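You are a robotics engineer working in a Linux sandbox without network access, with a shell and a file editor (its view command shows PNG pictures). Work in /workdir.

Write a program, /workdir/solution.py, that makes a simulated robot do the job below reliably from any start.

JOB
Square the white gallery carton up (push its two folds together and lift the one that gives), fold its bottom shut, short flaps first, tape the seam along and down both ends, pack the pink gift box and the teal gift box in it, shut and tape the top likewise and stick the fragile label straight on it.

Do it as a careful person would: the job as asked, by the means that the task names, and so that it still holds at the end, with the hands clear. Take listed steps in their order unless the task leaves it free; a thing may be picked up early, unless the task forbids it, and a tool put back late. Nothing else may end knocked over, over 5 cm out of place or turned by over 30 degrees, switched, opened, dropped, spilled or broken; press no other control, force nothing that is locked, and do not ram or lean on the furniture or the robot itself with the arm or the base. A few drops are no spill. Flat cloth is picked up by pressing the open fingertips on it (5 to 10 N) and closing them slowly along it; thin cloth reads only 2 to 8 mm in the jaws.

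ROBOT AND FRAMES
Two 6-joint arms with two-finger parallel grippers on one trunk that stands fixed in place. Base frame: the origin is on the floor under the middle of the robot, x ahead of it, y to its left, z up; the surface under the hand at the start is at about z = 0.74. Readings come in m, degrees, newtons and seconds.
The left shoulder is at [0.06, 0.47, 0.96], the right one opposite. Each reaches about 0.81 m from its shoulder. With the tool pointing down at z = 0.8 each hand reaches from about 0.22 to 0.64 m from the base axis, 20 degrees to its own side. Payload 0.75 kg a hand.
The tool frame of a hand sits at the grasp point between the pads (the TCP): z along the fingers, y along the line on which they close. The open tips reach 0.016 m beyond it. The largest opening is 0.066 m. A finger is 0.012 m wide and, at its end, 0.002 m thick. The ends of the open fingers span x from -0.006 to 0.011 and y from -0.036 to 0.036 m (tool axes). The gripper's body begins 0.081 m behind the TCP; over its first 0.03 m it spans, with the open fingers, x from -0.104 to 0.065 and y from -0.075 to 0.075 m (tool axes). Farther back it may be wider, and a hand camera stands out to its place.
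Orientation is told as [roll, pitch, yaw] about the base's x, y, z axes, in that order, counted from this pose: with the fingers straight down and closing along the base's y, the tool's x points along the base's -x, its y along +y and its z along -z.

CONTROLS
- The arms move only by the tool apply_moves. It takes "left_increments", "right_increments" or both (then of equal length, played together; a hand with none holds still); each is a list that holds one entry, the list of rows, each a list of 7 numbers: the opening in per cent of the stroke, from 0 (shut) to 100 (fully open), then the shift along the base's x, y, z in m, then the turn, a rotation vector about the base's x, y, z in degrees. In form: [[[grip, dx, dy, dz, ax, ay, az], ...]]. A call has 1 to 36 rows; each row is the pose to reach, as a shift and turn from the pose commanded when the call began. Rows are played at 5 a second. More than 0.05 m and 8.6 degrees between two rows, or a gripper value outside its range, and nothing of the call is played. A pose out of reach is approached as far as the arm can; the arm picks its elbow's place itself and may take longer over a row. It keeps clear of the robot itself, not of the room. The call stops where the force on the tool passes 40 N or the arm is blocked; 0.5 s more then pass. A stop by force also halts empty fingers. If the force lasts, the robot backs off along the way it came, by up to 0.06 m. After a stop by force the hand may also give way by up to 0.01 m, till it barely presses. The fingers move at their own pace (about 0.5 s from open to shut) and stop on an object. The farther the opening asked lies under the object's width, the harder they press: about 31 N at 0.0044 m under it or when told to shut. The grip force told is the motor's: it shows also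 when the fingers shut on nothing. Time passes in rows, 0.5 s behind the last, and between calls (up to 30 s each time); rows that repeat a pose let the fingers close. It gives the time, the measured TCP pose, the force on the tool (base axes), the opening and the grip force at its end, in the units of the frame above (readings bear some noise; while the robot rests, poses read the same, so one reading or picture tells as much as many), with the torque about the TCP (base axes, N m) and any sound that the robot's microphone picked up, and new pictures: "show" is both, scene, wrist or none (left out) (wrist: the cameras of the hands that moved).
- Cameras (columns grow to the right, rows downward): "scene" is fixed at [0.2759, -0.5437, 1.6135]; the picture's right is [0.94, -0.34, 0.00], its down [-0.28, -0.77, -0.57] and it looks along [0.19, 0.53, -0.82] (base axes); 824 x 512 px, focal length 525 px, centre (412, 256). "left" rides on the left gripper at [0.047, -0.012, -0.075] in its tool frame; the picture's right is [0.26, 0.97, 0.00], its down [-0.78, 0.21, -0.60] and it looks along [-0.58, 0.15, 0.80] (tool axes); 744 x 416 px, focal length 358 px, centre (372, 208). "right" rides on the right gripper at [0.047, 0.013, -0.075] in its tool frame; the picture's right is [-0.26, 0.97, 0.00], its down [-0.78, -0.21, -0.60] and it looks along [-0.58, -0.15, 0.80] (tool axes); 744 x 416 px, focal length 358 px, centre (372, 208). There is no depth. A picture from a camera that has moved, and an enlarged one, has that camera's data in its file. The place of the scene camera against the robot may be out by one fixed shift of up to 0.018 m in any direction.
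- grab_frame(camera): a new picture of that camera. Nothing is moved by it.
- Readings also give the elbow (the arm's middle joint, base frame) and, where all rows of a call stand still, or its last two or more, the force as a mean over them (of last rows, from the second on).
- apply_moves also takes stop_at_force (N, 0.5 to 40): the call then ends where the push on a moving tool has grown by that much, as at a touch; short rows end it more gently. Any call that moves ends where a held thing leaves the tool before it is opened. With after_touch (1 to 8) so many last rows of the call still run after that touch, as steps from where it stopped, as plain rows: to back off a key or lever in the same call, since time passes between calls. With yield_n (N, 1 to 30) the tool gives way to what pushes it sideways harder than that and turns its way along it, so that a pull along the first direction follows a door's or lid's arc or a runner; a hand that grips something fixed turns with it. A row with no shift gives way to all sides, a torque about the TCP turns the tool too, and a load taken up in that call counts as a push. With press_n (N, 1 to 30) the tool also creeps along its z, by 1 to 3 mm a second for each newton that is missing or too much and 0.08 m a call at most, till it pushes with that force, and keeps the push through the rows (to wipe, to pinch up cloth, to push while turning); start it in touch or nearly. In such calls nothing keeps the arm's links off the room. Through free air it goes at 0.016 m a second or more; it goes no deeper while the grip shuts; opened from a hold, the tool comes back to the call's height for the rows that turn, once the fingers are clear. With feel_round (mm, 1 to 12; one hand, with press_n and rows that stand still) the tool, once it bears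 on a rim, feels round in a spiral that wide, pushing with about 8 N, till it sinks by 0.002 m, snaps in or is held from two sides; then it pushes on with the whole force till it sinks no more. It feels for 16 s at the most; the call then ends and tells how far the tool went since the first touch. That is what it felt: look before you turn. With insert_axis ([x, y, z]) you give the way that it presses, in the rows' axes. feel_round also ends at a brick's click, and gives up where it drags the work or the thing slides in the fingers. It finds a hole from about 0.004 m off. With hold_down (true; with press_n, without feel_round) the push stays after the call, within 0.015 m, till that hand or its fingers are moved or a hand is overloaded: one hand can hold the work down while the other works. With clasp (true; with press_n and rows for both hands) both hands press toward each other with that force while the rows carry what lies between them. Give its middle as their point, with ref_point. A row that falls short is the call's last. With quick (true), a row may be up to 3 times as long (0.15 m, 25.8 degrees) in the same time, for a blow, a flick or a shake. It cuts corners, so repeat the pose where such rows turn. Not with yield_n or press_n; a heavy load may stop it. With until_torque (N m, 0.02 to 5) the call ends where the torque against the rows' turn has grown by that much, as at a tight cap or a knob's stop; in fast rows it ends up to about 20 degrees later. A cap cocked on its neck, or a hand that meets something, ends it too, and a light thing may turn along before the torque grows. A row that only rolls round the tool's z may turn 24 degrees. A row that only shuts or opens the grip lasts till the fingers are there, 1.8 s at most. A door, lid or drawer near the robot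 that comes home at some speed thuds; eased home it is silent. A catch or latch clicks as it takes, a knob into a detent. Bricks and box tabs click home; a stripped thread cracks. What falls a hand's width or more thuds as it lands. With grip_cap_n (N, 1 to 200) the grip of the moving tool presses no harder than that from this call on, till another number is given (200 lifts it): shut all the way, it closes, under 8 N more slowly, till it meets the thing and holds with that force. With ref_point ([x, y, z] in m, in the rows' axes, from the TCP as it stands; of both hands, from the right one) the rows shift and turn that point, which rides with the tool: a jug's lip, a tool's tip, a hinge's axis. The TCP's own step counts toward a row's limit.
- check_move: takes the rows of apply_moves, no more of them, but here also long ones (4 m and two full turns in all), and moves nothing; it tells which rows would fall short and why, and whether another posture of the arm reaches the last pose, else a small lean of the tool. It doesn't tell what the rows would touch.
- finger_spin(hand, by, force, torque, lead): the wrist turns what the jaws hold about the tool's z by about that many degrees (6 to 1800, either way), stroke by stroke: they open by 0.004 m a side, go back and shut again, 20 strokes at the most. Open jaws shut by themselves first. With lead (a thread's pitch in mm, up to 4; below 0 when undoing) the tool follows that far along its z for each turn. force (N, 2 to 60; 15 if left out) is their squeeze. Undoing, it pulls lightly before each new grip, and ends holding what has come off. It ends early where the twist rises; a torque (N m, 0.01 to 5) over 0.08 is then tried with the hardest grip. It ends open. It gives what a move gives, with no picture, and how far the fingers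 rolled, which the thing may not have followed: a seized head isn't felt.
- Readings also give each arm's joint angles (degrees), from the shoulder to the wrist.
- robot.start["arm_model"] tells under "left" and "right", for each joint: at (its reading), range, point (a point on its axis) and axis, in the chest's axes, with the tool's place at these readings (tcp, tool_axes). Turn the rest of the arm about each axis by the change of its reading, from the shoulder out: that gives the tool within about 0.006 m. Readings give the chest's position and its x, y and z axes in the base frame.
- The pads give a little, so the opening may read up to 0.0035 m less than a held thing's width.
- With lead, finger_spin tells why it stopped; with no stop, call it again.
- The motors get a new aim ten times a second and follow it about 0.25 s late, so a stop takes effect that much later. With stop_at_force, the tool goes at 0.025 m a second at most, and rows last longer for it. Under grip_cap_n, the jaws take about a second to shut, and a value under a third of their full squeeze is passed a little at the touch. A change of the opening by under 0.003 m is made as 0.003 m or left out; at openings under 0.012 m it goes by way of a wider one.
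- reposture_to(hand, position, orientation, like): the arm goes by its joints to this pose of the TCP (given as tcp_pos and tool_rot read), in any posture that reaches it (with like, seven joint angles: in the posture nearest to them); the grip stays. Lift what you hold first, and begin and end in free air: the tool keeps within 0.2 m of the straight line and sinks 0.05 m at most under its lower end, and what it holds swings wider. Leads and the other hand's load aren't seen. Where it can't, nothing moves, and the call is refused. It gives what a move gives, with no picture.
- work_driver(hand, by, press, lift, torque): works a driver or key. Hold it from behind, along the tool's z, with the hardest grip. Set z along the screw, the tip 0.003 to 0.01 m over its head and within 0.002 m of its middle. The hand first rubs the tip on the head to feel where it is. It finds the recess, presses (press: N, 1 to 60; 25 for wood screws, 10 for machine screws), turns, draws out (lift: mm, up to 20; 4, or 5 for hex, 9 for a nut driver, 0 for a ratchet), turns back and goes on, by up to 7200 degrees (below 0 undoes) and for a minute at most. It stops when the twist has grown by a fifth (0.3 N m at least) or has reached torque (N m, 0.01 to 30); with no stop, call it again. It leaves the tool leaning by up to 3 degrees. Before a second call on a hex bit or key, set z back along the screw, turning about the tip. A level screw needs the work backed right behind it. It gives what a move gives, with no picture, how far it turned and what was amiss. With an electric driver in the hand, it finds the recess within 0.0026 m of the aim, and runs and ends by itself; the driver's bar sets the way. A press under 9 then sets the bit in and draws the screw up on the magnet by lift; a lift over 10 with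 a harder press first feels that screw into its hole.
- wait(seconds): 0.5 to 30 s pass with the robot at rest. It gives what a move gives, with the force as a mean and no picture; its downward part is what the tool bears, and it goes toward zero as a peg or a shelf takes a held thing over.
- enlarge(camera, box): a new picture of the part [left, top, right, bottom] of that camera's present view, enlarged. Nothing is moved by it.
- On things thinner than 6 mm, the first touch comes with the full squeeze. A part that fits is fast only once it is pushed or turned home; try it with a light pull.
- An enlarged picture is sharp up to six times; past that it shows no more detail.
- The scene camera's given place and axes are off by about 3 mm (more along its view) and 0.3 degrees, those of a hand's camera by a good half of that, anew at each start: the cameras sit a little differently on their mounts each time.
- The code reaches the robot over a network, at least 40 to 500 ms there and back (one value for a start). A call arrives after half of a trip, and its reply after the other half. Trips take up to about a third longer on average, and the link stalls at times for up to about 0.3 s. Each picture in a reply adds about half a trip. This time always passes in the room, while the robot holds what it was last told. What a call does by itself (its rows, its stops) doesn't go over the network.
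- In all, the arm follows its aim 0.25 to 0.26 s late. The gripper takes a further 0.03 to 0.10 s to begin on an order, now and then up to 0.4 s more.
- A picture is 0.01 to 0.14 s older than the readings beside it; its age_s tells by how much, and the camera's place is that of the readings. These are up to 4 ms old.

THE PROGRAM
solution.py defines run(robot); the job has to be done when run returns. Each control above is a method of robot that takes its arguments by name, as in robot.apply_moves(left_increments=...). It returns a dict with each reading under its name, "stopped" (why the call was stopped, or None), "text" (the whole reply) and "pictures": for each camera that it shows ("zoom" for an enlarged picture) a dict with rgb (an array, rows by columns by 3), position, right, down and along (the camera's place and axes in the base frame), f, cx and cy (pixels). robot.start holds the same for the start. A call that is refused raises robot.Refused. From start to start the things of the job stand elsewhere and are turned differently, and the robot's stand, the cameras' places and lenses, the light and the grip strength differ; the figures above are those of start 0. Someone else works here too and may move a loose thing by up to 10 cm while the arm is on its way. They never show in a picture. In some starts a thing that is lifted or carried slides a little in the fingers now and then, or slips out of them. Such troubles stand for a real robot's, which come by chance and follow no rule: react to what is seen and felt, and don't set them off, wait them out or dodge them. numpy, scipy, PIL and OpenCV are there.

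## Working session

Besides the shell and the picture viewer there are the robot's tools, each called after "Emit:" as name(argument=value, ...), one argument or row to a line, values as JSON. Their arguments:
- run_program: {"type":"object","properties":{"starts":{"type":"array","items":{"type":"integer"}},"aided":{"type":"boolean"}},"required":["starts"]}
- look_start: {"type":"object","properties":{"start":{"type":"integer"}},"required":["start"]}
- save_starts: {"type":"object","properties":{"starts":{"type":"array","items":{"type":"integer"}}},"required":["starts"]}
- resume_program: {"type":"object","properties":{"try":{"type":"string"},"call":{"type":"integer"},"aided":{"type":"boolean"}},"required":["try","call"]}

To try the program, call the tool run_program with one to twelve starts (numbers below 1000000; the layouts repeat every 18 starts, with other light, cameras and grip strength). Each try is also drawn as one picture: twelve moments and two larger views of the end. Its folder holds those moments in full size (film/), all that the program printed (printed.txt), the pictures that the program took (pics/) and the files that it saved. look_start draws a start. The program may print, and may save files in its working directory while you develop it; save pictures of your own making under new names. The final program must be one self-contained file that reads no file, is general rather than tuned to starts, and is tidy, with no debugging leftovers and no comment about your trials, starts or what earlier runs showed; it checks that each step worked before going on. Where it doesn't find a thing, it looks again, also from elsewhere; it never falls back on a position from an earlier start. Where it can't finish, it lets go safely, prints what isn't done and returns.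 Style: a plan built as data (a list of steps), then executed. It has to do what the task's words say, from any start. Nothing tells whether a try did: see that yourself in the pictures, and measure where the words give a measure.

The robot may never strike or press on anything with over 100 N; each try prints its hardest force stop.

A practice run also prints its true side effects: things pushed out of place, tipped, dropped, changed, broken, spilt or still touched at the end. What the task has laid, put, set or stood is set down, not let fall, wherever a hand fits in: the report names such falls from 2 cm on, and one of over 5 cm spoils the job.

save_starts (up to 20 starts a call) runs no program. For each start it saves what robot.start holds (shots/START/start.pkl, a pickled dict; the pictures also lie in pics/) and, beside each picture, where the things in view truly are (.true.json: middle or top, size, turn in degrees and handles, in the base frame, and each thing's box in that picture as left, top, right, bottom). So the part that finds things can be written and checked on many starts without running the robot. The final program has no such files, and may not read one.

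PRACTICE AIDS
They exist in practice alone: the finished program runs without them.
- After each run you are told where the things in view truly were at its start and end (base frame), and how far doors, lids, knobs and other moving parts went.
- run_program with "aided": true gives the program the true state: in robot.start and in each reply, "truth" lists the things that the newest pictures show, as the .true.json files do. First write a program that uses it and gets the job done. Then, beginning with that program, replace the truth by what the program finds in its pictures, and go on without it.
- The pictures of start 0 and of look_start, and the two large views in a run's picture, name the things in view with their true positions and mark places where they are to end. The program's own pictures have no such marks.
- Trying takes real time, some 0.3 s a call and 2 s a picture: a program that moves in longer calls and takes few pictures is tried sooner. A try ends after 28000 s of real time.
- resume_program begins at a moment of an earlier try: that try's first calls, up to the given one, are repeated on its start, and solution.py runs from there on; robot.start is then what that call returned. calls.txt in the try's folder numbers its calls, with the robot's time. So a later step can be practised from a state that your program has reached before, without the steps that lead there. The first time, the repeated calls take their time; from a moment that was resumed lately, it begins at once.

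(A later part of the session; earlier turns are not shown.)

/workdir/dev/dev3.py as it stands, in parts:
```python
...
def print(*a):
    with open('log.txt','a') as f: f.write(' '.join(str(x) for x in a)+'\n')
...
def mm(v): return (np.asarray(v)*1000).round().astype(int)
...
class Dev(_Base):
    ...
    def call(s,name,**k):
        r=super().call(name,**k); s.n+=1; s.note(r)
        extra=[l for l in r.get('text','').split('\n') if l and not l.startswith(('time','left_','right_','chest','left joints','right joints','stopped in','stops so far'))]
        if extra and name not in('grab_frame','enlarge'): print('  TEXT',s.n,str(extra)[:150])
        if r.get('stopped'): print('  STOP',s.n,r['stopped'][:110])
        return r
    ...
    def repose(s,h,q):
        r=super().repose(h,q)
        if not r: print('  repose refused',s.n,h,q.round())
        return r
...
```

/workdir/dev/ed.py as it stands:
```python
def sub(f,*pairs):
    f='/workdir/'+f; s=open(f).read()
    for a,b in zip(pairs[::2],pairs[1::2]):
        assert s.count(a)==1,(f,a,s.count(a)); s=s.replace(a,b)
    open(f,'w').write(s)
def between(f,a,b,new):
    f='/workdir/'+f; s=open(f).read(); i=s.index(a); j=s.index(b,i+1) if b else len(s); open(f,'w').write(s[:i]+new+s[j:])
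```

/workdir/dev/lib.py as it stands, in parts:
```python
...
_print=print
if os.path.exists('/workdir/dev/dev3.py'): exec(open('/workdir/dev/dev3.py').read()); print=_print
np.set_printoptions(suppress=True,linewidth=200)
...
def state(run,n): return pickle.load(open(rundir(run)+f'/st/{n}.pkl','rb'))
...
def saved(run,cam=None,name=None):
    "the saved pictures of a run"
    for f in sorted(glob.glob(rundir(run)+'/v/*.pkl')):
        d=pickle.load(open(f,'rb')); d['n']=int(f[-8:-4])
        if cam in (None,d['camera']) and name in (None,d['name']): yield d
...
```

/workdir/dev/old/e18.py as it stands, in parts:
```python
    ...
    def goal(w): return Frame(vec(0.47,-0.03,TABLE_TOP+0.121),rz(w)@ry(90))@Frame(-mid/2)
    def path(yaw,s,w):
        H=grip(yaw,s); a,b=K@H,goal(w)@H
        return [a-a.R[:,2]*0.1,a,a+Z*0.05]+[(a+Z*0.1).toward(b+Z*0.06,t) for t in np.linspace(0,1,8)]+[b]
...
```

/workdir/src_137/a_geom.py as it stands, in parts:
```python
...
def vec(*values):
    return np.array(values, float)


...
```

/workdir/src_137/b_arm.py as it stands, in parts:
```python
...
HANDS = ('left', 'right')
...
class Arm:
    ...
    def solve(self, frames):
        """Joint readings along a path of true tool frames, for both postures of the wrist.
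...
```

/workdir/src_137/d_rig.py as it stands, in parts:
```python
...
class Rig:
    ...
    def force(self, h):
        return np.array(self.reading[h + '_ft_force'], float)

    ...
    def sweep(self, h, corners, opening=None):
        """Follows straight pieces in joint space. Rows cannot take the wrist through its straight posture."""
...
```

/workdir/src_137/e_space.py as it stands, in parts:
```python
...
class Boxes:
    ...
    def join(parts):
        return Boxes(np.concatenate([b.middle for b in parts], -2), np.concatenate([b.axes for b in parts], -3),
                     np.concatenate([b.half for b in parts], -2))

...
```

Emit:
run_program(
  starts=[118,123],
  aided=true,
)

```text
start 118: the program ran to its end; ended at 845 s after 415 calls; force stops 0; side effects: none; picture: runs/138_start118/film.png
truly, at the start (base frame, m): white gallery carton middle [0.47, -0.07, 0.742], turned -90.0 degrees; pink gift box middle [0.384, 0.211, 0.757], turned -86.0 degrees; white gallery carton inside top [0.425, -0.07, 0.813], turned -90.0 degrees; teal gift box middle [0.47, 0.209, 0.757], turned -83.0 degrees; fragile label middle [0.586, 0.203, 0.815], turned -84.0 degrees; white gallery carton left bottom flap middle [0.388, -0.04, 0.748], turned to 0.0 degrees (shut 90.0, open 0.0); white gallery carton front bottom flap middle [0.384, -0.07, 0.742], turned to 0.0 degrees (shut 90.0, open 0.0); white gallery carton left wall middle [0.47, -0.04, 0.748], turned to 2.0 degrees (shut 90.0, open 0.0); white gallery carton back bottom flap middle [0.384, -0.21, 0.751], turned to 0.0 degrees (shut 90.0, open 0.0); label feeder middle [0.612, 0.205, 0.777], turned -84.0 degrees; white gallery carton back wall middle [0.47, -0.21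, 0.751], turned to 178.0 degrees (shut 90.0, open 0.0); white gallery carton left top flap middle [0.552, -0.04, 0.748], turned to 0.0 degrees (shut 90.0, open 0.0); white gallery carton front top flap middle [0.556, -0.07, 0.742], turned to 0.0 degrees (shut 90.0, open 0.0); white gallery carton back top flap middle [0.556, -0.21, 0.751], turned to 0.0 degrees (shut 90.0, open 0.0)
truly, at the end (base frame, m): white gallery carton middle [0.503, -0.243, 0.792], turned -65.0 degrees; pink gift box middle [0.384, 0.211, 0.757], turned -86.0 degrees; teal gift box middle [0.47, 0.209, 0.757], turned -83.0 degrees; fragile label middle [0.586, 0.203, 0.815], turned -84.0 degrees; white gallery carton back top flap middle [0.374, -0.305, 0.879], turned to 0.5 degrees (shut 90.0, open 0.0); white gallery carton right top flap middle [0.481, -0.367, 0.875], turned to -0.0 degrees (shut 90.0, open 0.0); white gallery carton back wall middle [0.374, -0.305, 0.792], turned to 91.4 degrees (shut 90.0, open 0.0); white gallery carton right wall middle [0.481, -0.367, 0.792], turned to 88.6 degrees (shut 90.0, open 0.0); white gallery carton left top flap middle [0.399, -0.188, 0.874], turned to 12.1 degrees (shut 90.0, open 0.0); white gallery carton front top flap middle [0.502, -0.243, 0.879], turned to 1.1 degrees (shut 90.0, open 0.0); white gallery carton back bottom flap middle [0.406, -0.291, 0.742], turned to 90.5 degrees (shut 90.0, open 0.0); white gallery carton right bottom flap middle [0.465, -0.335, 0.747], turned to 92.6 degrees (shut 90.0, open 0.0); white gallery carton left wall middle [0.396, -0.182, 0.792], turned to 88.6 degrees (shut 90.0, open 0.0); white gallery carton front bottom flap middle [0.47, -0.258, 0.742], turned to 90.5 degrees (shut 90.0,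 open 0.0); red tape gun middle [0.51, -0.554, 0.769], turned -16.0 degrees; label feeder middle [0.612, 0.205, 0.777], turned -84.0 degrees
truly, parts that move: white gallery carton left bottom flap turns from 90 (shut) to 0 (open) degrees: 0 at the start, -0.3 to 155.4 on the way, 93 at the end; white gallery carton front bottom flap turns from 90 (shut) to 0 (open) degrees: 0 at the start, -1.4 to 90.6 on the way, 90.5 at the end; white gallery carton left wall turns from 90 (shut) to 0 (open) degrees: 2 at the start, 2 to 135 on the way, 88.6 at the end; white gallery carton back bottom flap turns from 90 (shut) to 0 (open) degrees: 0 at the start, -1.5 to 90.7 on the way, 90.5 at the end; white gallery carton back wall turns from 90 (shut) to 0 (open) degrees: 178 at the start, 45 to 178 on the way, 91.4 at the end; white gallery carton left top flap turns from 90 (shut) to 0 (open) degrees: 0 at the start, 0 to 35.1 on the way, 12.1 at the end; white gallery carton front top flap turns from 90 (shut) to 0 (open) degrees: 0 at the start, -1.3 to 2.5 on the way, 1.1 at the end; white gallery carton back top flap turns from 90 (shut) to 0 (open) degrees: 0 at the start, 0 to 5 on the way, 0.5 at the end

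start 123: the program ran to its end; ended at 574 s after 305 calls; force stops 5, the hardest at 40 N; side effects: pk carton back bottom is still touched; pk carton front bottom is still touched; pk gun is still touched; picture: runs/138_start123/film.png
truly, at the start (base frame, m): white gallery carton middle [0.42, -0.12, 0.742], turned -90.0 degrees; pink gift box middle [0.311, 0.145, 0.757], turned -89.0 degrees; white gallery carton inside top [0.375, -0.12, 0.813], turned -90.0 degrees; teal gift box middle [0.435, 0.158, 0.757], turned -94.0 degrees; fragile label middle [0.536, 0.142, 0.815], turned -86.0 degrees; white gallery carton back wall middle [0.42, -0.26, 0.751], turned to 178.0 degrees (shut 90.0, open 0.0); white gallery carton left wall middle [0.42, -0.09, 0.748], turned to 2.0 degrees (shut 90.0, open 0.0); white gallery carton front bottom flap middle [0.334, -0.12, 0.742], turned to 0.0 degrees (shut 90.0, open 0.0); white gallery carton back bottom flap middle [0.334, -0.26, 0.751], turned to 0.0 degrees (shut 90.0, open 0.0); white gallery carton left bottom flap middle [0.338, -0.09, 0.748], turned to 0.0 degrees (shut 90.0, open 0.0); label feeder middle [0.562, 0.144, 0.777], turned -86.0 degrees; white gallery carton front top flap middle [0.506, -0.12, 0.742], turned to 0.0 degrees (shut 90.0, open 0.0); white gallery carton left top flap middle [0.502, -0.09, 0.748], turned to 0.0 degrees (shut 90.0, open 0.0); white gallery carton back top flap middle [0.506, -0.26, 0.751], turned to 0.0 degrees (shut 90.0, open 0.0); carton leaflet middle [0.766, -0.194, 0.873], turned -89.0 degrees
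truly, at the end (base frame, m): white gallery carton middle [0.498, -0.027, 0.861], turned 79.0 degrees; pink gift box middle [0.311, 0.145, 0.757], turned -89.0 degrees; white gallery carton inside top [0.428, -0.013, 0.906], turned 79.0 degrees; teal gift box middle [0.437, 0.164, 0.757], turned -96.0 degrees; fragile label middle [0.536, 0.142, 0.815], turned -86.0 degrees; white gallery carton right bottom flap middle [0.44, 0.055, 0.907], turned to 92.3 degrees (shut 90.0, open 0.0); white gallery carton right wall middle [0.449, 0.09, 0.861], turned to 87.2 degrees (shut 90.0, open 0.0); red tape gun middle [0.575, -0.401, 0.906], turned 159.0 degrees; white gallery carton back bottom flap middle [0.394, 0.0, 0.912], turned to 90.4 degrees (shut 90.0, open 0.0); white gallery carton front bottom flap middle [0.463, -0.02, 0.912], turned to 90.4 degrees (shut 90.0, open 0.0); white gallery carton back wall middle [0.359, 0.007, 0.861], turned to 92.8 degrees (shut 90.0, open 0.0); white gallery carton left bottom flap middle [0.417, -0.075, 0.907], turned to 92.2 degrees (shut 90.0, open 0.0); white gallery carton right top flap middle [0.449, 0.09, 0.779], turned to 0.7 degrees (shut 90.0, open 0.0); white gallery carton back top flap middle [0.359, 0.007, 0.775], turned to 0.6 degrees (shut 90.0, open 0.0); white gallery carton left wall middle [0.408, -0.11, 0.861], turned to 87.2 degrees (shut 90.0, open 0.0); label feeder middle [0.562, 0.144, 0.777], turned -86.0 degrees
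truly, parts that move: white gallery carton back wall turns from 90 (shut) to 0 (open) degrees: 178 at the start, 45 to 178 on the way, 92.8 at the end; white gallery carton left wall turns from 90 (shut) to 0 (open) degrees: 2 at the start, 2 to 135 on the way, 87.2 at the end; white gallery carton front bottom flap turns from 90 (shut) to 0 (open) degrees: 0 at the start, -1.4 to 90.4 on the way, 90.4 at the end; white gallery carton back bottom flap turns from 90 (shut) to 0 (open) degrees: 0 at the start, -1.4 to 90.4 on the way, 90.4 at the end; white gallery carton left bottom flap turns from 90 (shut) to 0 (open) degrees: 0 at the start, 0 to 155.5 on the way, 92.2 at the end; white gallery carton front top flap turns from 90 (shut) to 0 (open) degrees: 0 at the start, -1.2 to 2.5 on the way, 1.9 at the end; white gallery carton left top flap turns from 90 (shut) to 0 (open) degrees: 0 at the start, 0 to 0 on the way, 0 at the end; white gallery carton back top flap turns from 90 (shut) to 0 (open) degrees: 0 at the start, -0.5 to 4.3 on the way, 0.6 at the end
```

```bash
cd /workdir && dev/log 138_start123 70 260; dev/log 138_start118 26 230
```

```text
#### 138_start123
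  see 159 carton 1v b0.98 s0.10 T[ 429 -158  861] psi134 up1.00 sk-3 [1,1,0,0] [0,0,0,1] | d[-6  2  0] r[0 0 0] sk0 [-2,1,2,0] [-1,1,0,0]
   160 r bending_a_flap [180, -1, 0]
  see 163 carton 2v b0.98 s0.05 T[ 429 -158  861] psi134 up1.00 sk-3 [1,1,0,0] [0,0,0,1] | d[-6  3  0] r[0 0 0] sk0 [-1,1,3,0] [-1,1,0,0]
== 4 fold the short flaps of the bottom @174 t341.1
  see 175 carton 1v b0.99 s0.09 T[ 428 -158  861] psi135 up1.00 sk-4 [1,1,21,0] [0,0,0,1] | d[-6  2  0] r[0 0 0] sk0 [-3,1,2,-1] [-1,1,0,0]
   176 r folding_a_short_flap ['right', -90]
   177 l folding_a_short_flap ['left', -90]
  see 181 carton 3v b0.99 s0.05 T[ 428 -158  861] psi135 up1.00 sk-4 [1,1,21,0] [0,0,0,1] | d[-7  3  0] r[0 0 0] sk-0 [1,1,1,0] [-1,1,0,0]
  STOP 187 stopped in row 32 (left hand): the held thing left the tool; the commanded pose is now the measured one
== 4 fold the short flaps of the bottom @194 t391.5
  see 195 carton 1v b1.00 s0.10 T[ 430 -156  861] psi135 up1.00 sk-3 [93,-1,93,-1] [0,1,0,1] | d[-7  4  0] r[0 0 0] sk1 [0,1,2,-1] [0,0,0,0]
  see 199 carton 2v b0.97 s0.06 T[ 430 -156  861] psi135 up1.00 sk-3 [93,-1,93,-1] [0,1,0,1] | d[-7  3  0] r[0 0 0] sk0 [-1,0,1,0] [0,0,0,0]
  fold 199 T[ 430 -156  861] psi135 up1.00 sk-3 [93,-1,93,-1] [0,1,0,1] | d[-7  3  0] r[0 0 0] sk0 [0,-1,2,0] [0,0,0,0]
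== 5 fold the long flaps of the bottom @197 t396.9
  see 201 carton 1v b1.00 s0.10 T[ 430 -156  861] psi135 up1.00 sk-3 [93,-1,93,-1] [0,1,0,1] | d[-7  4  0] r[0 0 0] sk0 [-1,0,2,0] [0,0,0,0]
  fold 201 T[ 430 -156  861] psi135 up1.00 sk-3 [93,-1,93,-1] [0,1,0,1] | d[-7  3  1] r[0 0 0] sk1 [0,1,2,-1] [0,0,0,1]
   203 r folding_a_long_flap ['right', (90, 20)]
   205 l folding_a_long_flap ['left', (180, 55)]
  see 209 carton 3v b0.99 s0.05 T[ 430 -156  861] psi135 up1.00 sk-3 [93,-1,93,-1] [0,1,0,1] | d[-7  5  0] r[0 0 0] sk1 [0,1,2,-1] [0,1,0,1]
== 5 fold the long flaps of the bottom @222 t449.1
  see 223 carton 1v b1.00 s0.06 T[ 438 -149  861] psi134 up1.00 sk-2 [93,43,93,44] [0,2,0,-1] | d[-7  5  0] r[0 0 0] sk0 [0,1,2,1] [1,-1,0,2]
  fold 223 T[ 438 -149  861] psi134 up1.00 sk-2 [93,43,93,44] [0,2,0,-1] | d[-7  5  0] r[0 0 0] sk0 [0,1,2,2] [1,-1,0,1]
== 6 tape the bottom @222 t449.1
   224 r taking_the_gun [-7, 10]
  see 227 gun 2v b0.96 s0.05 T[ 451 -552  769] yaw-23.0 tilt0 d[-7  4  0] dyaw0.7
   236 l holding_the_flaps [0, 45]
  see 239 carton 2v b0.96 s0.17 T[ 438 -149  861] psi134 up1.00 sk-2 [93,43,93,44] [0,2,0,-1] | d[-8  5  0] r[0 0 0] sk-1 [0,-1,1,2] [1,-1,0,1]
  see 244 carton 2v b0.91 s0.11 T[ 439 -148  861] psi134 up1.00 sk-2 [93,90,93,90] [0,1,0,0] | d[-8  6  0] r[0 0 0] sk-0 [0,0,1,0] [1,0,0,0]
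   245 r starting_the_strip [-49]
  gun 247 [-42 -19 -12] [-5.6  4.6  3.6] [-4 -1 12] 
  gun 249 [-41 -18 -11] [-6.1  4.6  4.2] [-4  0 14] 
  STOP 250 stopped in row 4 (right hand): the force on the tool passed its limit at 40 N (the readings are from after the
  STOP 251 stopped in row 9 (right hand): the force on the tool passed its limit at 40 N (the readings are from after the
tape the bottom: the move was stopped: stopped in row 4 (right hand): the force on the tool passed its limit at 40 N (the readings are from after the stop); the commanded pose is now the measured one
   at 251 ['tape_far_wall:2265', 'hover:2239', 'roll:2848', 'roll:2222', 'go:1538', 'move:513', 'play:486']
  STOP 253 stopped in row 3 (right hand): the force on the tool passed its limit at 40 N (the readings are from after the
== 6 tape the bottom @253 t497.6
  see 256 carton 1v b0.90 s0.09 T[447 -16 861] psi80 up1.00 sk-3 [93,53,93,53] [1,1,0,1] | d[-8  4  1] r[0 0 0] sk-1 [0,37,1,38] [0,0,0,-1]
tape scene ..................
  see 258 carton 1v b0.90 s0.08 T[447 -16 861] psi80 up1.00 sk-3 [93,53,93,53] [1,1,0,1] | d[-8  4  0] r[0 0 0] sk-0 [0,37,1,38] [0,0,0,-1]
  fold 258 T[447 -16 861] psi80 up1.00 sk-3 [93,53,93,53] [1,1,0,1] | d[-8  4  1] r[0 0 0] sk-1 [-1,1,2,1] [0,1,0,-1]
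   259 l holding_the_flaps [0, 45]
  see 262 carton 2v b0.95 s0.07 T[447 -15 861] psi80 up1.00 sk-3 [93,53,93,53] [1,1,0,1] | d[-8  4  0] r[0 0 0] sk-1 [-3,0,0,1] [0,1,0,-1]
  see 268 carton 2v b0.94 s0.07 T[447 -16 861] psi80 up1.00 sk-3 [93,90,93,90] [1,1,0,1] | d[-8  4  0] r[0 0 0] sk-0 [-3,-1,0,0] [0,1,0,-1]
tape the bottom: the right hand has no posture for starting the strip
   at 268 ['tape_far_wall:2261', 'steepest:2253', 'choose:782']
  STOP 270 stopped in row 3 (right hand): the force on the tool passed its limit at 40 N (the readings are from after the
== 6 tape the bottom @270 t522.1
  see 273 carton 1v b0.87 s0.08 T[438 -14 861] psi78 up1.00 sk-3 [92,84,92,53] [1,0,0,1] | d[-8  4  0] r[0 0 0] sk-1 [-3,5,1,37] [0,2,0,-1]
tape scene ..................
  see 275 carton 1v b0.88 s0.08 T[438 -14 861] psi78 up1.00 sk-3 [92,84,92,53] [1,0,0,1] | d[-8  4  0] r[0 0 0] sk-0 [-3,5,1,37] [0,2,0,-1]
  fold 275 T[438 -14 861] psi78 up1.00 sk-3 [92,84,92,53] [1,0,0,1] | d[-8  4  1] r[0 0 0] sk-1 [0,-30,2,1] [0,3,0,-1]
   276 l holding_the_flaps [0, 45]
  see 279 carton 2v b0.95 s0.06 T[438 -14 861] psi78 up1.00 sk-3 [92,53,92,53] [1,2,0,1] | d[-7  4  1] r[0 0 0] sk-1 [-3,0,0,1] [0,1,0,-1]
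  see 285 carton 2v b0.97 s0.07 T[439 -14 861] psi79 up1.00 sk-3 [92,90,92,90] [1,1,0,2] | d[-8  5  0] r[0 0 0] sk-0 [-3,-1,0,0] [0,2,0,-2]
tape the bottom: the right hand has no posture for starting the strip
   at 285 ['tape_far_wall:2261', 'steepest:2253', 'choose:782']
  STOP 288 stopped in row 3 (right hand): the force on the tool passed its limit at 40 N (the readings are from after the
== 6 tape the bottom @288 t551.3
  see 291 carton 1v b0.90 s0.08 T[428 -10 861] psi79 up1.00 sk-3 [92,84,92,53] [1,0,0,1] | d[-8  4  0] r[0 0 0] sk-1 [-2,5,0,37] [0,2,0,-1]
tape scene ..................
  see 293 carton 1v b0.89 s0.08 T[428 -10 861] psi79 up1.00 sk-3 [92,84,92,53] [1,0,0,1] | d[-8  4  0] r[0 0 1] sk-1 [-2,5,0,37] [0,2,0,-1]
  fold 293 T[428 -10 861] psi79 up1.00 sk-3 [92,84,92,53] [1,0,0,1] | d[-8  4  1] r[0 0 1] sk-1 [0,-30,2,1] [0,2,0,-1]
   294 l holding_the_flaps [0, 45]
  see 297 carton 2v b0.96 s0.07 T[428 -10 861] psi79 up1.00 sk-3 [92,53,92,53] [1,2,0,1] | d[-8  4  1] r[0 0 1] sk-1 [-4,0,0,1] [0,1,0,-1]
  see 305 carton 2v b0.92 s0.07 T[429 -10 861] psi79 up1.00 sk-3 [92,90,92,90] [1,1,0,2] | d[-8  4  1] r[0 0 0] sk-0 [-4,-1,0,0] [0,2,0,-2]
tape the bottom: the right hand has no posture for starting the strip
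   at 305 ['tape_far_wall:2261', 'steepest:2253', 'choose:782']
halted
end call 305 real 583 cpu 60
#### 138_start118
  TEXT 343 ['heard: rip']
 344  carton [-2  2 -1] roller [112   4  20] read [108   2  32] turn [-0.   0.1 -5. ] eff [-5.3 -1.3  0.6] w 0.0226
  TEXT 345 ['heard: rip']
 346  carton [-2  2 -1] roller [111   5   0] read [107   2  12] turn [-0.   0.2 -5. ] eff [-5.2 -1.4  0.8] w 0.0226
 348  carton [-2  2 -1] roller [117   4 -10] read [112   2   4] turn [-0.   0.1 -5.8] eff [ 0.1 -1.3  0.2] w 0.0227
 350  carton [-2  2 -1] roller [121   3   2] read [109   1   7] turn [-0.1  0.6 -5.5] eff [-0.3 -1.7 -1.5] w 0.0226
  TEXT 351 ['heard: snap']
   354 r laying_the_gun [-7, 19]
== 6 tape the bottom @358 t719.8
  see 359 carton 1v b1.00 s0.08 T[ 433 -145  861] psi132 up1.00 sk-1 [94,90,95,91] [0,1,0,1] | d[-1  4  0] r[0 0 0] sk0 [-1,-1,-1,-1] [0,1,0,0]
tape scene ############...###
tape right ###############...
tape left ############...###
== 7 turn the carton over @368 t740.6
  see 369 carton 1v b1.00 s0.08 T[ 432 -145  861] psi132 up-1.00 sk1 [0,1,0,1] [94,91,95,90] | d[-1  4  0] r[0 0 0] sk-0 [0,1,0,1] [-1,-1,-1,-1]
   371 r tipping_the_carton [0.46, -0.1]
   373 l steadying_the_carton [160, 45, 180]
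  see 377 carton 3v b0.93 s0.07 T[ 432 -145  861] psi132 up-1.00 sk1 [0,1,0,1] [94,91,95,90] | d[-1  4  0] r[0 0 0] sk-0 [0,0,0,1] [-1,-1,-1,-1]
== 7 turn the carton over @396 t801.2
  see 397 carton 1v b1.00 s0.06 T[451 -88 814] psi99 up-0.00 sk1 [0,1,12,0] [94,90,94,90] | d[-1  3  0] r[0 0 0] sk-0 [0,0,0,1] [0,0,0,-1]
   399 r carrying_the_carton [270, 1, 15, 180]
  see 402 carton 2v b0.96 s0.06 T[451 -88 814] psi99 up-0.00 sk1 [0,1,12,0] [94,90,94,90] | d[-1  3  0] r[0 0 0] sk-0 [0,0,0,1] [0,0,0,-1]
== 7 turn the carton over @414 t844.5
  see 415 carton 1v b1.00 s0.13 T[ 438 -274  792] psi115 up1.00 sk1 [12,0,0,1] [93,90,93,90] | d[-1  5  1] r[0 0 0] sk0 [0,1,1,0] [1,-1,1,0]
finished 844.5
end call 415 real 824 cpu 54
```

```bash
cd /workdir && sed -n 240,256p runs/138_start123/calls.txt; ls runs/138_start123/pics | grep png | sed -n '/^24/,/^26/p' | tr '\n' ' '; ls runs/138_start123/v | tail -32 | head -14 | tr '\n' ' '; cat src/b_arm.py; python3 - <<'E'
exec(open('/workdir/dev/lib.py').read())
for d in saved('138_start123'):
    if 243<d['n']<257: print(d['n'],d['camera'],d['name'],mm(d['pose']['right'].p),mm(d['pose']['left'].p))
E
```

```text
240 478.2 s apply_moves
241 481.2 s apply_moves
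242 484.4 s apply_moves
243 484.5 s enlarge
244 484.7 s grab_frame
245 491.5 s apply_moves
246 491.6 s enlarge
247 491.7 s grab_frame
248 491.9 s enlarge
249 492.1 s grab_frame
250 493.5 s apply_moves
251 495.7 s apply_moves
252 496.5 s reposture_to
253 497.6 s apply_moves
254 498.4 s reposture_to
255 502.6 s apply_moves
256 502.7 s enlarge
245_zoom.png 246_right.png 247_left.png 262_zoom.png 0223.pkl 0226.pkl 0227.pkl 0238.pkl 0239.pkl 0243.pkl 0244.pkl 0246.pkl 0247.pkl 0248.pkl 0249.pkl 0256.pkl 0257.pkl 0258.pkl # -------------------------------------------------------------------- arms

HANDS = ('left', 'right')
STROKE = 0.066
JOINT_LOW = vec(-173, -102, 4, -173, -103, -173)
JOINT_HIGH = vec(173, 68, 176, 173, 124, 173)
JOINT_FRICTION = vec(0.22, 1.0, 0.5, 0.28, 0.3, 0.28)    # degrees of lag either way
JOINT_PLAY = vec(0.08, 0.08, 0.1, 0.3, 0.2, 0.4)         # misses too small to mend
JOINT_STIFFNESS = vec(2.35, 3.5, 4.5, 1.05, 1.5, 0.3)    # N m a degree
UPPER_ARM, FOREARM, HAND_LENGTH = vec(0.06, 0, 0.3), 0.3, 0.2
FLANGE = np.array([[0, 0, 1], [0, 1, 0], [-1, 0, 0.0]])
TIP = vec(0.005, 0, 0.017)    # the middle of the shut fingers' end, in tool axes


def other(hand):
    return HANDS[hand == 'left']


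def fingertip(side, opening=STROKE):
    """The end of the finger on the tool's +y (side 1) or -y (side -1) side."""
    return TIP + Y * side * opening / 2


def joint_sag(q):
    return vec(0, 0.5 + 1.35 * sind(q[1] + 11.3), 0.35, 0, 0, 0)


class Arm:
    """Kinematics of one arm, as read (nominal) and as it truly stands."""

    def __init__(self, name):
        self.name = name
        self.side = 1 if name == 'left' else -1
        self.shoulder = vec(0.06, 0.47 * self.side, 0.96)
        self.errors = np.zeros(15)    # joint offsets, shoulder shift (mm), camera shift (mm) and turn

    def chain(self, q):
        """Elbow, wrist, TCP and tool axes for one row of joint angles or many."""
        q, s = np.asarray(q, float), -self.side
        R = rz(s * q[..., 0]) @ ry(q[..., 1])
        elbow = self.shoulder + R @ UPPER_ARM
        R = R @ ry(q[..., 2] - 90)
        wrist = elbow + FOREARM * R[..., 0]
        R = R @ rx(s * q[..., 3]) @ ry(q[..., 4]) @ rx(s * q[..., 5]) @ FLANGE
        return elbow, wrist, wrist + HAND_LENGTH * R[..., 2], R

    def nominal(self, q):
        return Frame(*self.chain(q)[2:])

    def pose(self, q, errors=None):
        e = self.errors if errors is None else errors
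        return self.nominal(q + e[:6]) + e[6:9] / 1000

    def give(self, q, point):
        """How far each joint yields, in degrees, to a newton along each axis at this point of the tool."""
        levers = [self.pose(q + 0.01 * joint)(point) - self.pose(q)(point) for joint in np.eye(6)]
        return np.array(levers) / np.radians(0.01) / JOINT_STIFFNESS[:, None]

    def solve_nominal(self, p, R):
        """Joint angles for one tool pose or many; NaN where it is too far."""
        s = -self.side
        w = p - HAND_LENGTH * R[..., 2] - self.shoulder
        a, b, d = np.linalg.norm(UPPER_ARM), FOREARM, np.linalg.norm(w, axis=-1)
        bend = np.degrees(np.arctan2(UPPER_ARM[0], UPPER_ARM[2]))
        with np.errstate(invalid='ignore'):
            at_shoulder = np.degrees(np.arccos((a * a + d * d - b * b) / (2 * a * d)))
            at_elbow = np.degrees(np.arccos((a * a + b * b - d * d) / (2 * a * b)))
        waist = np.degrees(np.arctan2(w[..., 1], w[..., 0]))
        lean = np.degrees(np.arctan2(np.hypot(w[..., 0], w[..., 1]), w[..., 2])) - at_shoulder - bend
        elbow = 180 - at_elbow + bend
        M = np.swapaxes(rz(waist) @ ry(lean + elbow - 90), -1, -2) @ R @ FLANGE.T
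        return np.stack([s * waist, lean, elbow,
                         s * np.degrees(np.arctan2(M[..., 1, 0], -M[..., 2, 0])),
                         np.degrees(np.arccos(np.clip(M[..., 0, 0], -1, 1))),
                         s * np.degrees(np.arctan2(M[..., 0, 1], M[..., 0, 2]))], -1)

    def solve(self, frames):
        """Joint readings along a path of true tool frames, for both postures of the wrist.
        Where the wrist passes through its straight posture, its joints go on evenly."""
        p, R = np.array([f.p for f in frames]), np.array([f.R for f in frames])
        q = self.solve_nominal(p - self.errors[6:9] / 1000, R)
        rows = np.arange(len(q))
        bent = rows[~(q[:, 4] < 7) | (rows == 0) | (rows == rows[-1])]
        crossed = (np.abs(wrap(np.diff(q[bent, 3], prepend=q[0, 3]))) > 100) & (q[bent, 4] < 25)
        one = np.where(np.cumsum(crossed)[:, None] % 2, flipped(q[bent]), q[bent])
        both = np.array([one, flipped(one)]) - self.errors[:6]
        both = both[:, :1] + np.cumsum(wrap(np.diff(both, axis=1, prepend=both[:, :1])), axis=1)
        return np.array([[np.interp(rows, bent, joint) for joint in path.T] for path in both]).transpose(0, 2, 1)

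    def follow(self, frames, start):
        """Joint readings along a path that begins at start; raises Trouble if the arm cannot follow it."""
        q = min(self.solve(frames), key=lambda q: np.abs(wrap(q[0] - start)).sum())
        q = q - 360 * np.round((q[0] - start) / 360)
        bad = ~(leeway(q) >= -1)
        if bad.any():
            i = int(np.argmax(bad))
            raise Trouble(f'the {self.name} hand cannot reach {frames[i].p.round(3)} (joints {q[i].round()})')
        return q


def flipped(q):
    """The other posture of the wrist for the same tool pose."""
    return wrap(q * vec(1, 1, 1, 1, -1, 1) + vec(0, 0, 0, 180, 0, 180))


def leeway(q):
    """Degrees left to the nearest joint limit."""
    return np.minimum(q - JOINT_LOW, JOINT_HIGH - q).min(-1)


244 left carton [ 396 -548  916] [379 -90 928]
246 scene gun [ 639 -366  976] [379 -90 928]
247 left gun [ 639 -366  976] [379 -90 928]
248 scene gun [ 639 -366  976] [379 -90 928]
249 left gun [ 639 -366  976] [379 -90 928]
256 scene carton [ 627 -377  913] [312 429 966]
```

```bash
cd /workdir && cat src/g_things.py | sed -n 1,140p; python3 - <<'E'
exec(open('/workdir/dev/lib.py').read())
class R: pass
for d in saved('138_start123'):
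    if d['n'] in (249,256):
        st=state('138_start123',256 if os.path.exists('runs/138_start123/st/256.pkl') else sorted(int(x[:-4]) for x in os.listdir('runs/138_start123/st') if x[0].isdigit())[-1])
        a=st['arms']['right']; print(d['n'],a.solve([d['pose']['right']]).round(), a.errors.round(1), d['things']['board'].frame.p)
E
```

```text
# ------------------------------------------------------------------ things

LENGTH, WIDTH = 0.2, 0.14    # the carton, between its creases
FLAP, CARD, INSET = 0.07, 0.0035, 0.003
SHORT, LONG, SIDES = (0, 180), (90, 270), (0, 90, 180, 270)
CREASE = {0: 0.047, 90: 0.051, 180: 0.047, 270: 0.051}    # from the middle of each wall
GIFTS = 'pink gift box', 'teal gift box'
GIFT = vec(0.125, 0.056, 0.034)
GIFT_SHAPE, GIFT_LID, GIFT_BASE = (Boxes.spanning((-GIFT[0] / 2, GIFT[0] / 2, -GIFT[1] / 2, GIFT[1] / 2, *span))
                                   for span in ((0, GIFT[2]), (0.014, GIFT[2]), (0, 0.014)))
# The label, and its feeder in the same frame: x toward the red band.
LABEL_END = 0.057
LABEL_SHAPE = Boxes.spanning((-LABEL_END, LABEL_END, -0.038, 0.038, -0.0005, 0))
LABEL_WHITE = Boxes.spanning((-LABEL_END, 0.0365, -0.038, 0.038, -0.0005, 0))
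LABEL_BAND = Boxes.spanning((0.0365, LABEL_END, -0.038, 0.038, -0.0005, 0))
FEEDER_TOP = 0.075
FEEDER_LIP = -0.028    # the label stands out beyond this
FEEDER_BODY = Boxes.spanning((-0.022, 0.085, -0.058, 0.058, -FEEDER_TOP, -0.002))
UNDER_LABEL = Boxes.spanning((-LABEL_END, 0, -0.038, 0.038, -FEEDER_TOP, 0))
BOARD_SHAPE = Boxes.spanning(*[(0.03 * k, 0.3, -1, 1, 0.09 * k, 0.09 * k + 0.09) for k in range(3)])
CLUTTER_SHAPE = Boxes.spanning((0.2, 1, -1, 1, 0, 0.11))    # where things may stand that are not yet found
# The tape gun, lying on its side: x toward the nose, z along the rollers.
GUN_ROLL, ROLL_RADIUS, HUB_RADIUS, TAPE_HALF = vec(0.036, 0.0105, 0), 0.054, 0.037, 0.024
GUN_ROLLER, ROLLER_RADIUS = vec(0.143, -0.051, 0), 0.012
GUN_HANDLE = Boxes.spanning((-0.15, -0.023, -0.0275, -0.007, -0.016, 0.013))
GUN_SHAPE = Boxes.join([GUN_HANDLE, Boxes.spanning(
    (-0.016, 0.092, -0.03, 0.047, -0.029, 0.029), (0, 0.076, -0.046, 0.063, -0.029, 0.029),
    (0.09, 0.134, -0.055, 0, -0.029, 0.026), (0.131, 0.155, -0.0635, -0.0395, -0.029, 0.026))])


class Thing:
    """A rigid thing: its frame, its shape in that frame, its colour, and the parts with and without this colour."""
    spread = 0.01, 0.01, 4    # how far a fit may take the parameters of varied()
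    period = 360              # turned by so much, its forms look the same
    tumbled = False           # whether it may have come to lie on another side

    def __init__(self, frame, shape, colour=None, coloured=None, plain=None):
        self.frame, self.shape, self.colour = frame, shape, colour
        self.parts = [coloured or shape] + ([plain] if plain else [])

    def boxes(self):
        return self.shape.at(self.frame)

    def body(self):
        return Boxes.join(self.parts).at(self.frame)

    def coloured_toward(self, eye, points):
        """Whether the eye, looking toward each point, sees the thing's colour."""
        coloured, *plain = (part.at(self.frame).entries(eye, points).max(-1).min(0) for part in self.parts)
        return coloured < (plain[0] if plain else np.inf)

    def edges(self):
        return self.body().edges(0.005)

    def at(self, frame):
        thing = copy.copy(self)
        thing.frame = frame
        return thing

    def moved(self, x, y, turn):
        return self.at(self.frame.turned(rz(turn), self.frame.p) + vec(x, y, 0))

    def varied(self, parameters):
        return self.moved(*parameters)

    def forms(self):
        """How the thing may look if it is not quite as expected."""
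        return [self]

    def on_table(self):
        return self.at(self.frame + Z * (TABLE_TOP - self.boxes().lowest()))

    def own_shape(self):
        return self.boxes().at(self.frame.inverse())


class Gift(Thing):
    """A gift box; it is known by the colour of its lid."""
    period = 180

    def __init__(self, frame, colour):
        super().__init__(frame, GIFT_SHAPE, colour, GIFT_LID, GIFT_BASE)

    def forms(self):
        if not self.tumbled:
            return [self]
        ups = sorted([*self.frame.R.T, *-self.frame.R.T], key=lambda up: -up[2])
        return [self.at(self.frame.righted(up)).on_table().moved(0, 0, turn) for turn in (0, 90) for up in ups]

    def middle(self):
        return self.frame(0, 0, GIFT[2] / 2)

    def is_upright(self):
        return self.frame.R[2, 2] > 0.7


class Feeder(Thing):
    """The feeder, with the frame of the label on it. Seat is how far the label is out of its proper place."""

    def __init__(self, frame, seat=Frame(Z * 0)):
        body = FEEDER_BODY.at(seat.inverse())
        super().__init__(frame, Boxes.join([body, UNDER_LABEL]), 'grey', Boxes.join([body, LABEL_WHITE]))
        self.seat = seat

    def with_label_at(self, frame):
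        return Feeder(frame, self.seat @ self.frame.inverse() @ frame)

    def pinch_depth(self):
        """How much of the label's end the fingers can take, clear of the lip."""
        return min(0.017, FEEDER_LIP - 0.005 - self.seat(-LABEL_END, 0, 0)[0])


def disc(middle, radius, half):
    """A cylinder along z, made of boxes."""
    turns = rz(np.arange(0, 180, 15))
    return Boxes(np.tile(middle, (len(turns), 1)), turns, vec(radius, 0.1316 * radius, half))


def ring(middle, radius, step):
    """Points round a circle about z, and its directions there."""
    turns = rz(np.arange(0, 360, step))
    return middle + radius * turns[..., 0], turns[..., 1]


def strip(a, b, width, z0, z1):
    """A box on the left of the line from a to b, between two heights."""
    a, b = vec(*a, 0), vec(*b, 0)
    return Boxes.spanning((0, np.linalg.norm(b - a), 0, width, z0, z1)).at(Frame(a, rz(heading(b - a))))


class Gun(Thing):
    """The tape gun; it is known by its red handle and its amber tape, which the grey side plate may hide."""
    band = strip((0.125, -0.039), (0.085, 0.033), 0.0003, -TAPE_HALF, TAPE_HALF)
    bright = Boxes.join([GUN_HANDLE, disc(GUN_ROLL, ROLL_RADIUS, TAPE_HALF), band])
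    dull = Boxes.join([disc(GUN_ROLLER, ROLLER_RADIUS, 0.026),
                       strip((0.072, 0.028), (-0.035, 0.028), 0.056, -0.03, -0.027),
                       strip((0.15, -0.042), (0.072, 0.028), 0.015, -0.03, -0.027),
                       strip((0, -0.0335), (0.12, -0.052), 0.035, -0.03, -0.027)])

    def __init__(self, frame):
249 [[[  -6.   56.   34.   54.   93.  -31.]]

 [[  -6.   56.   34. -126.  -97.  149.]]] [-0.4 -0.4  0.4  3.1  1.9  0.8  2.6 -1.9  1.3 -1.4  2.5  6.8 -0.  -0.1 -0. ] [0.69128356 0.         0.74      ]
256 [[[  -5.   56.   41.   45.   91.  -34.]]

 [[  -5.   56.   41. -135.  -95.  146.]]] [-0.4 -0.4  0.4  3.1  1.9  0.8  2.6 -1.9  1.3 -1.4  2.5  6.8 -0.  -0.1 -0. ] [0.69128356 0.         0.74      ]
```

View /workdir/runs/138_start123/film.png

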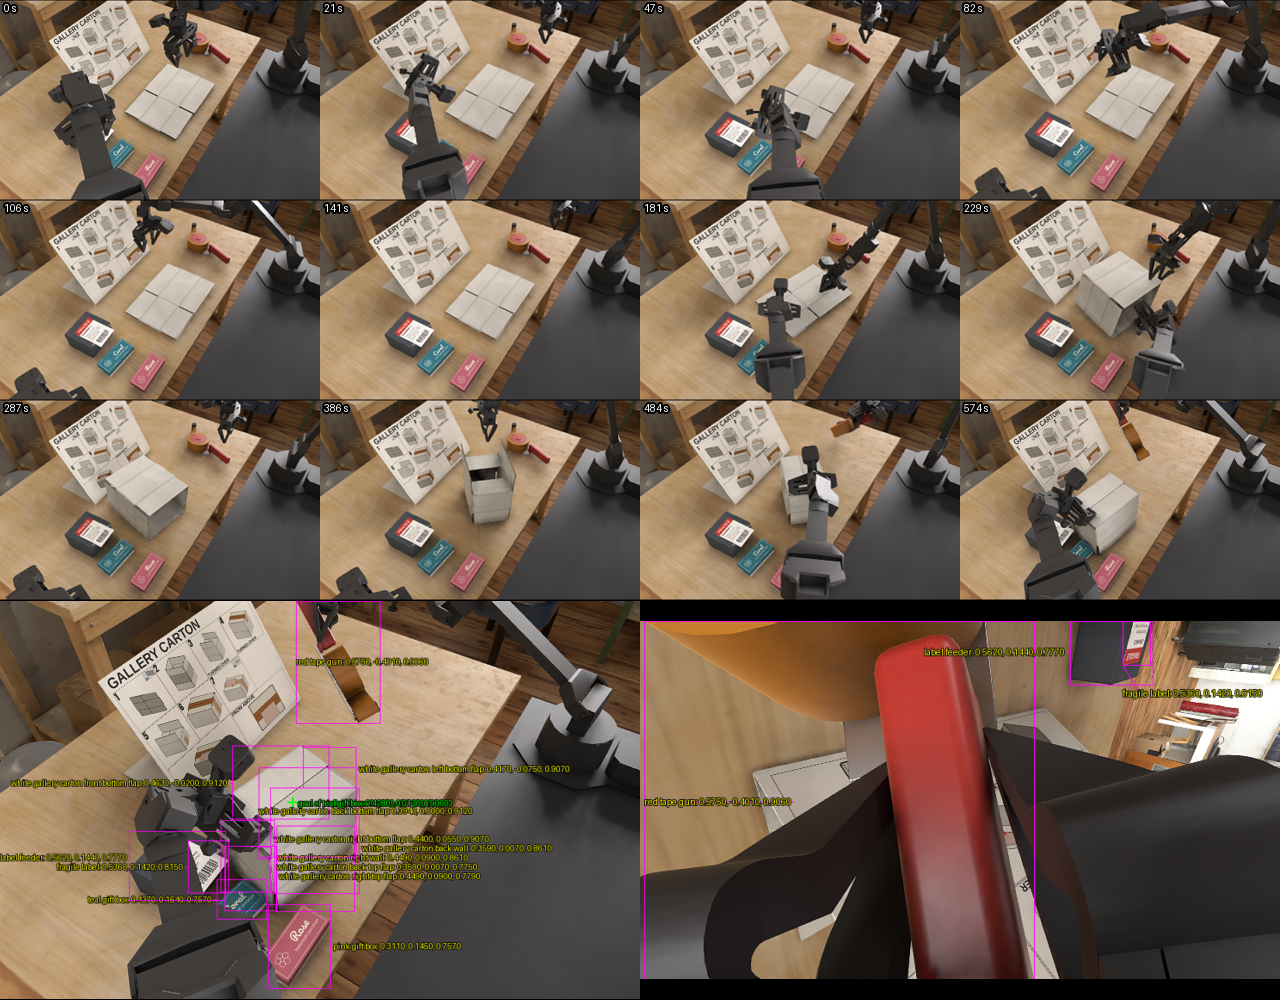

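```bash
cd /workdir && python3 - <<'E'
exec(open('dev/ed.py').read())
sub('dev/dev3.py',"        if r.get('stopped'): print(","""        if name=='apply_moves' and not s.dry:
            for h in HANDS:
                if h+'_increments' in k: open('ft.txt','a').write(' '.join(map(str,[s.n,int(h=='right'),int(s.loads[h] is not None),int(bool(r.get('stopped'))),*s.q(h).round(2),*s.force(h),*s.reading[h+'_wrist_torque']]))+'\\n')
        if r.get('stopped'): print(""")
E
cat > dev/x9.py <<'E'
def experiment(g):
    h='right'
    g.repose(h,vec(0,10,90,54,93,-31))
    for lean,elbow in ((10,90),(25,70),(40,55),(45,45),(50,40),(54,34)):
        q=vec(3,lean,elbow,54,93,-31)
        try:
            g.sweep(h,[q])
            for ds,de in ((1,1),(-1,1),(-1,-1),(1,-1)):
                d=vec(0,ds,de,0,0,0)
                g.sweep(h,[q-1.5*d]); g.sweep(h,[q+1.5*d])
                print(lean,elbow,ds,de,*g.q(h).round(2),*g.force(h),*(g.goal[h]-g.q(h)).round(2))
        except Trouble as e: print('#',e); g.repose(h,g.q(h))
E
dev/mk dev/x9.py
```

```text
built
```

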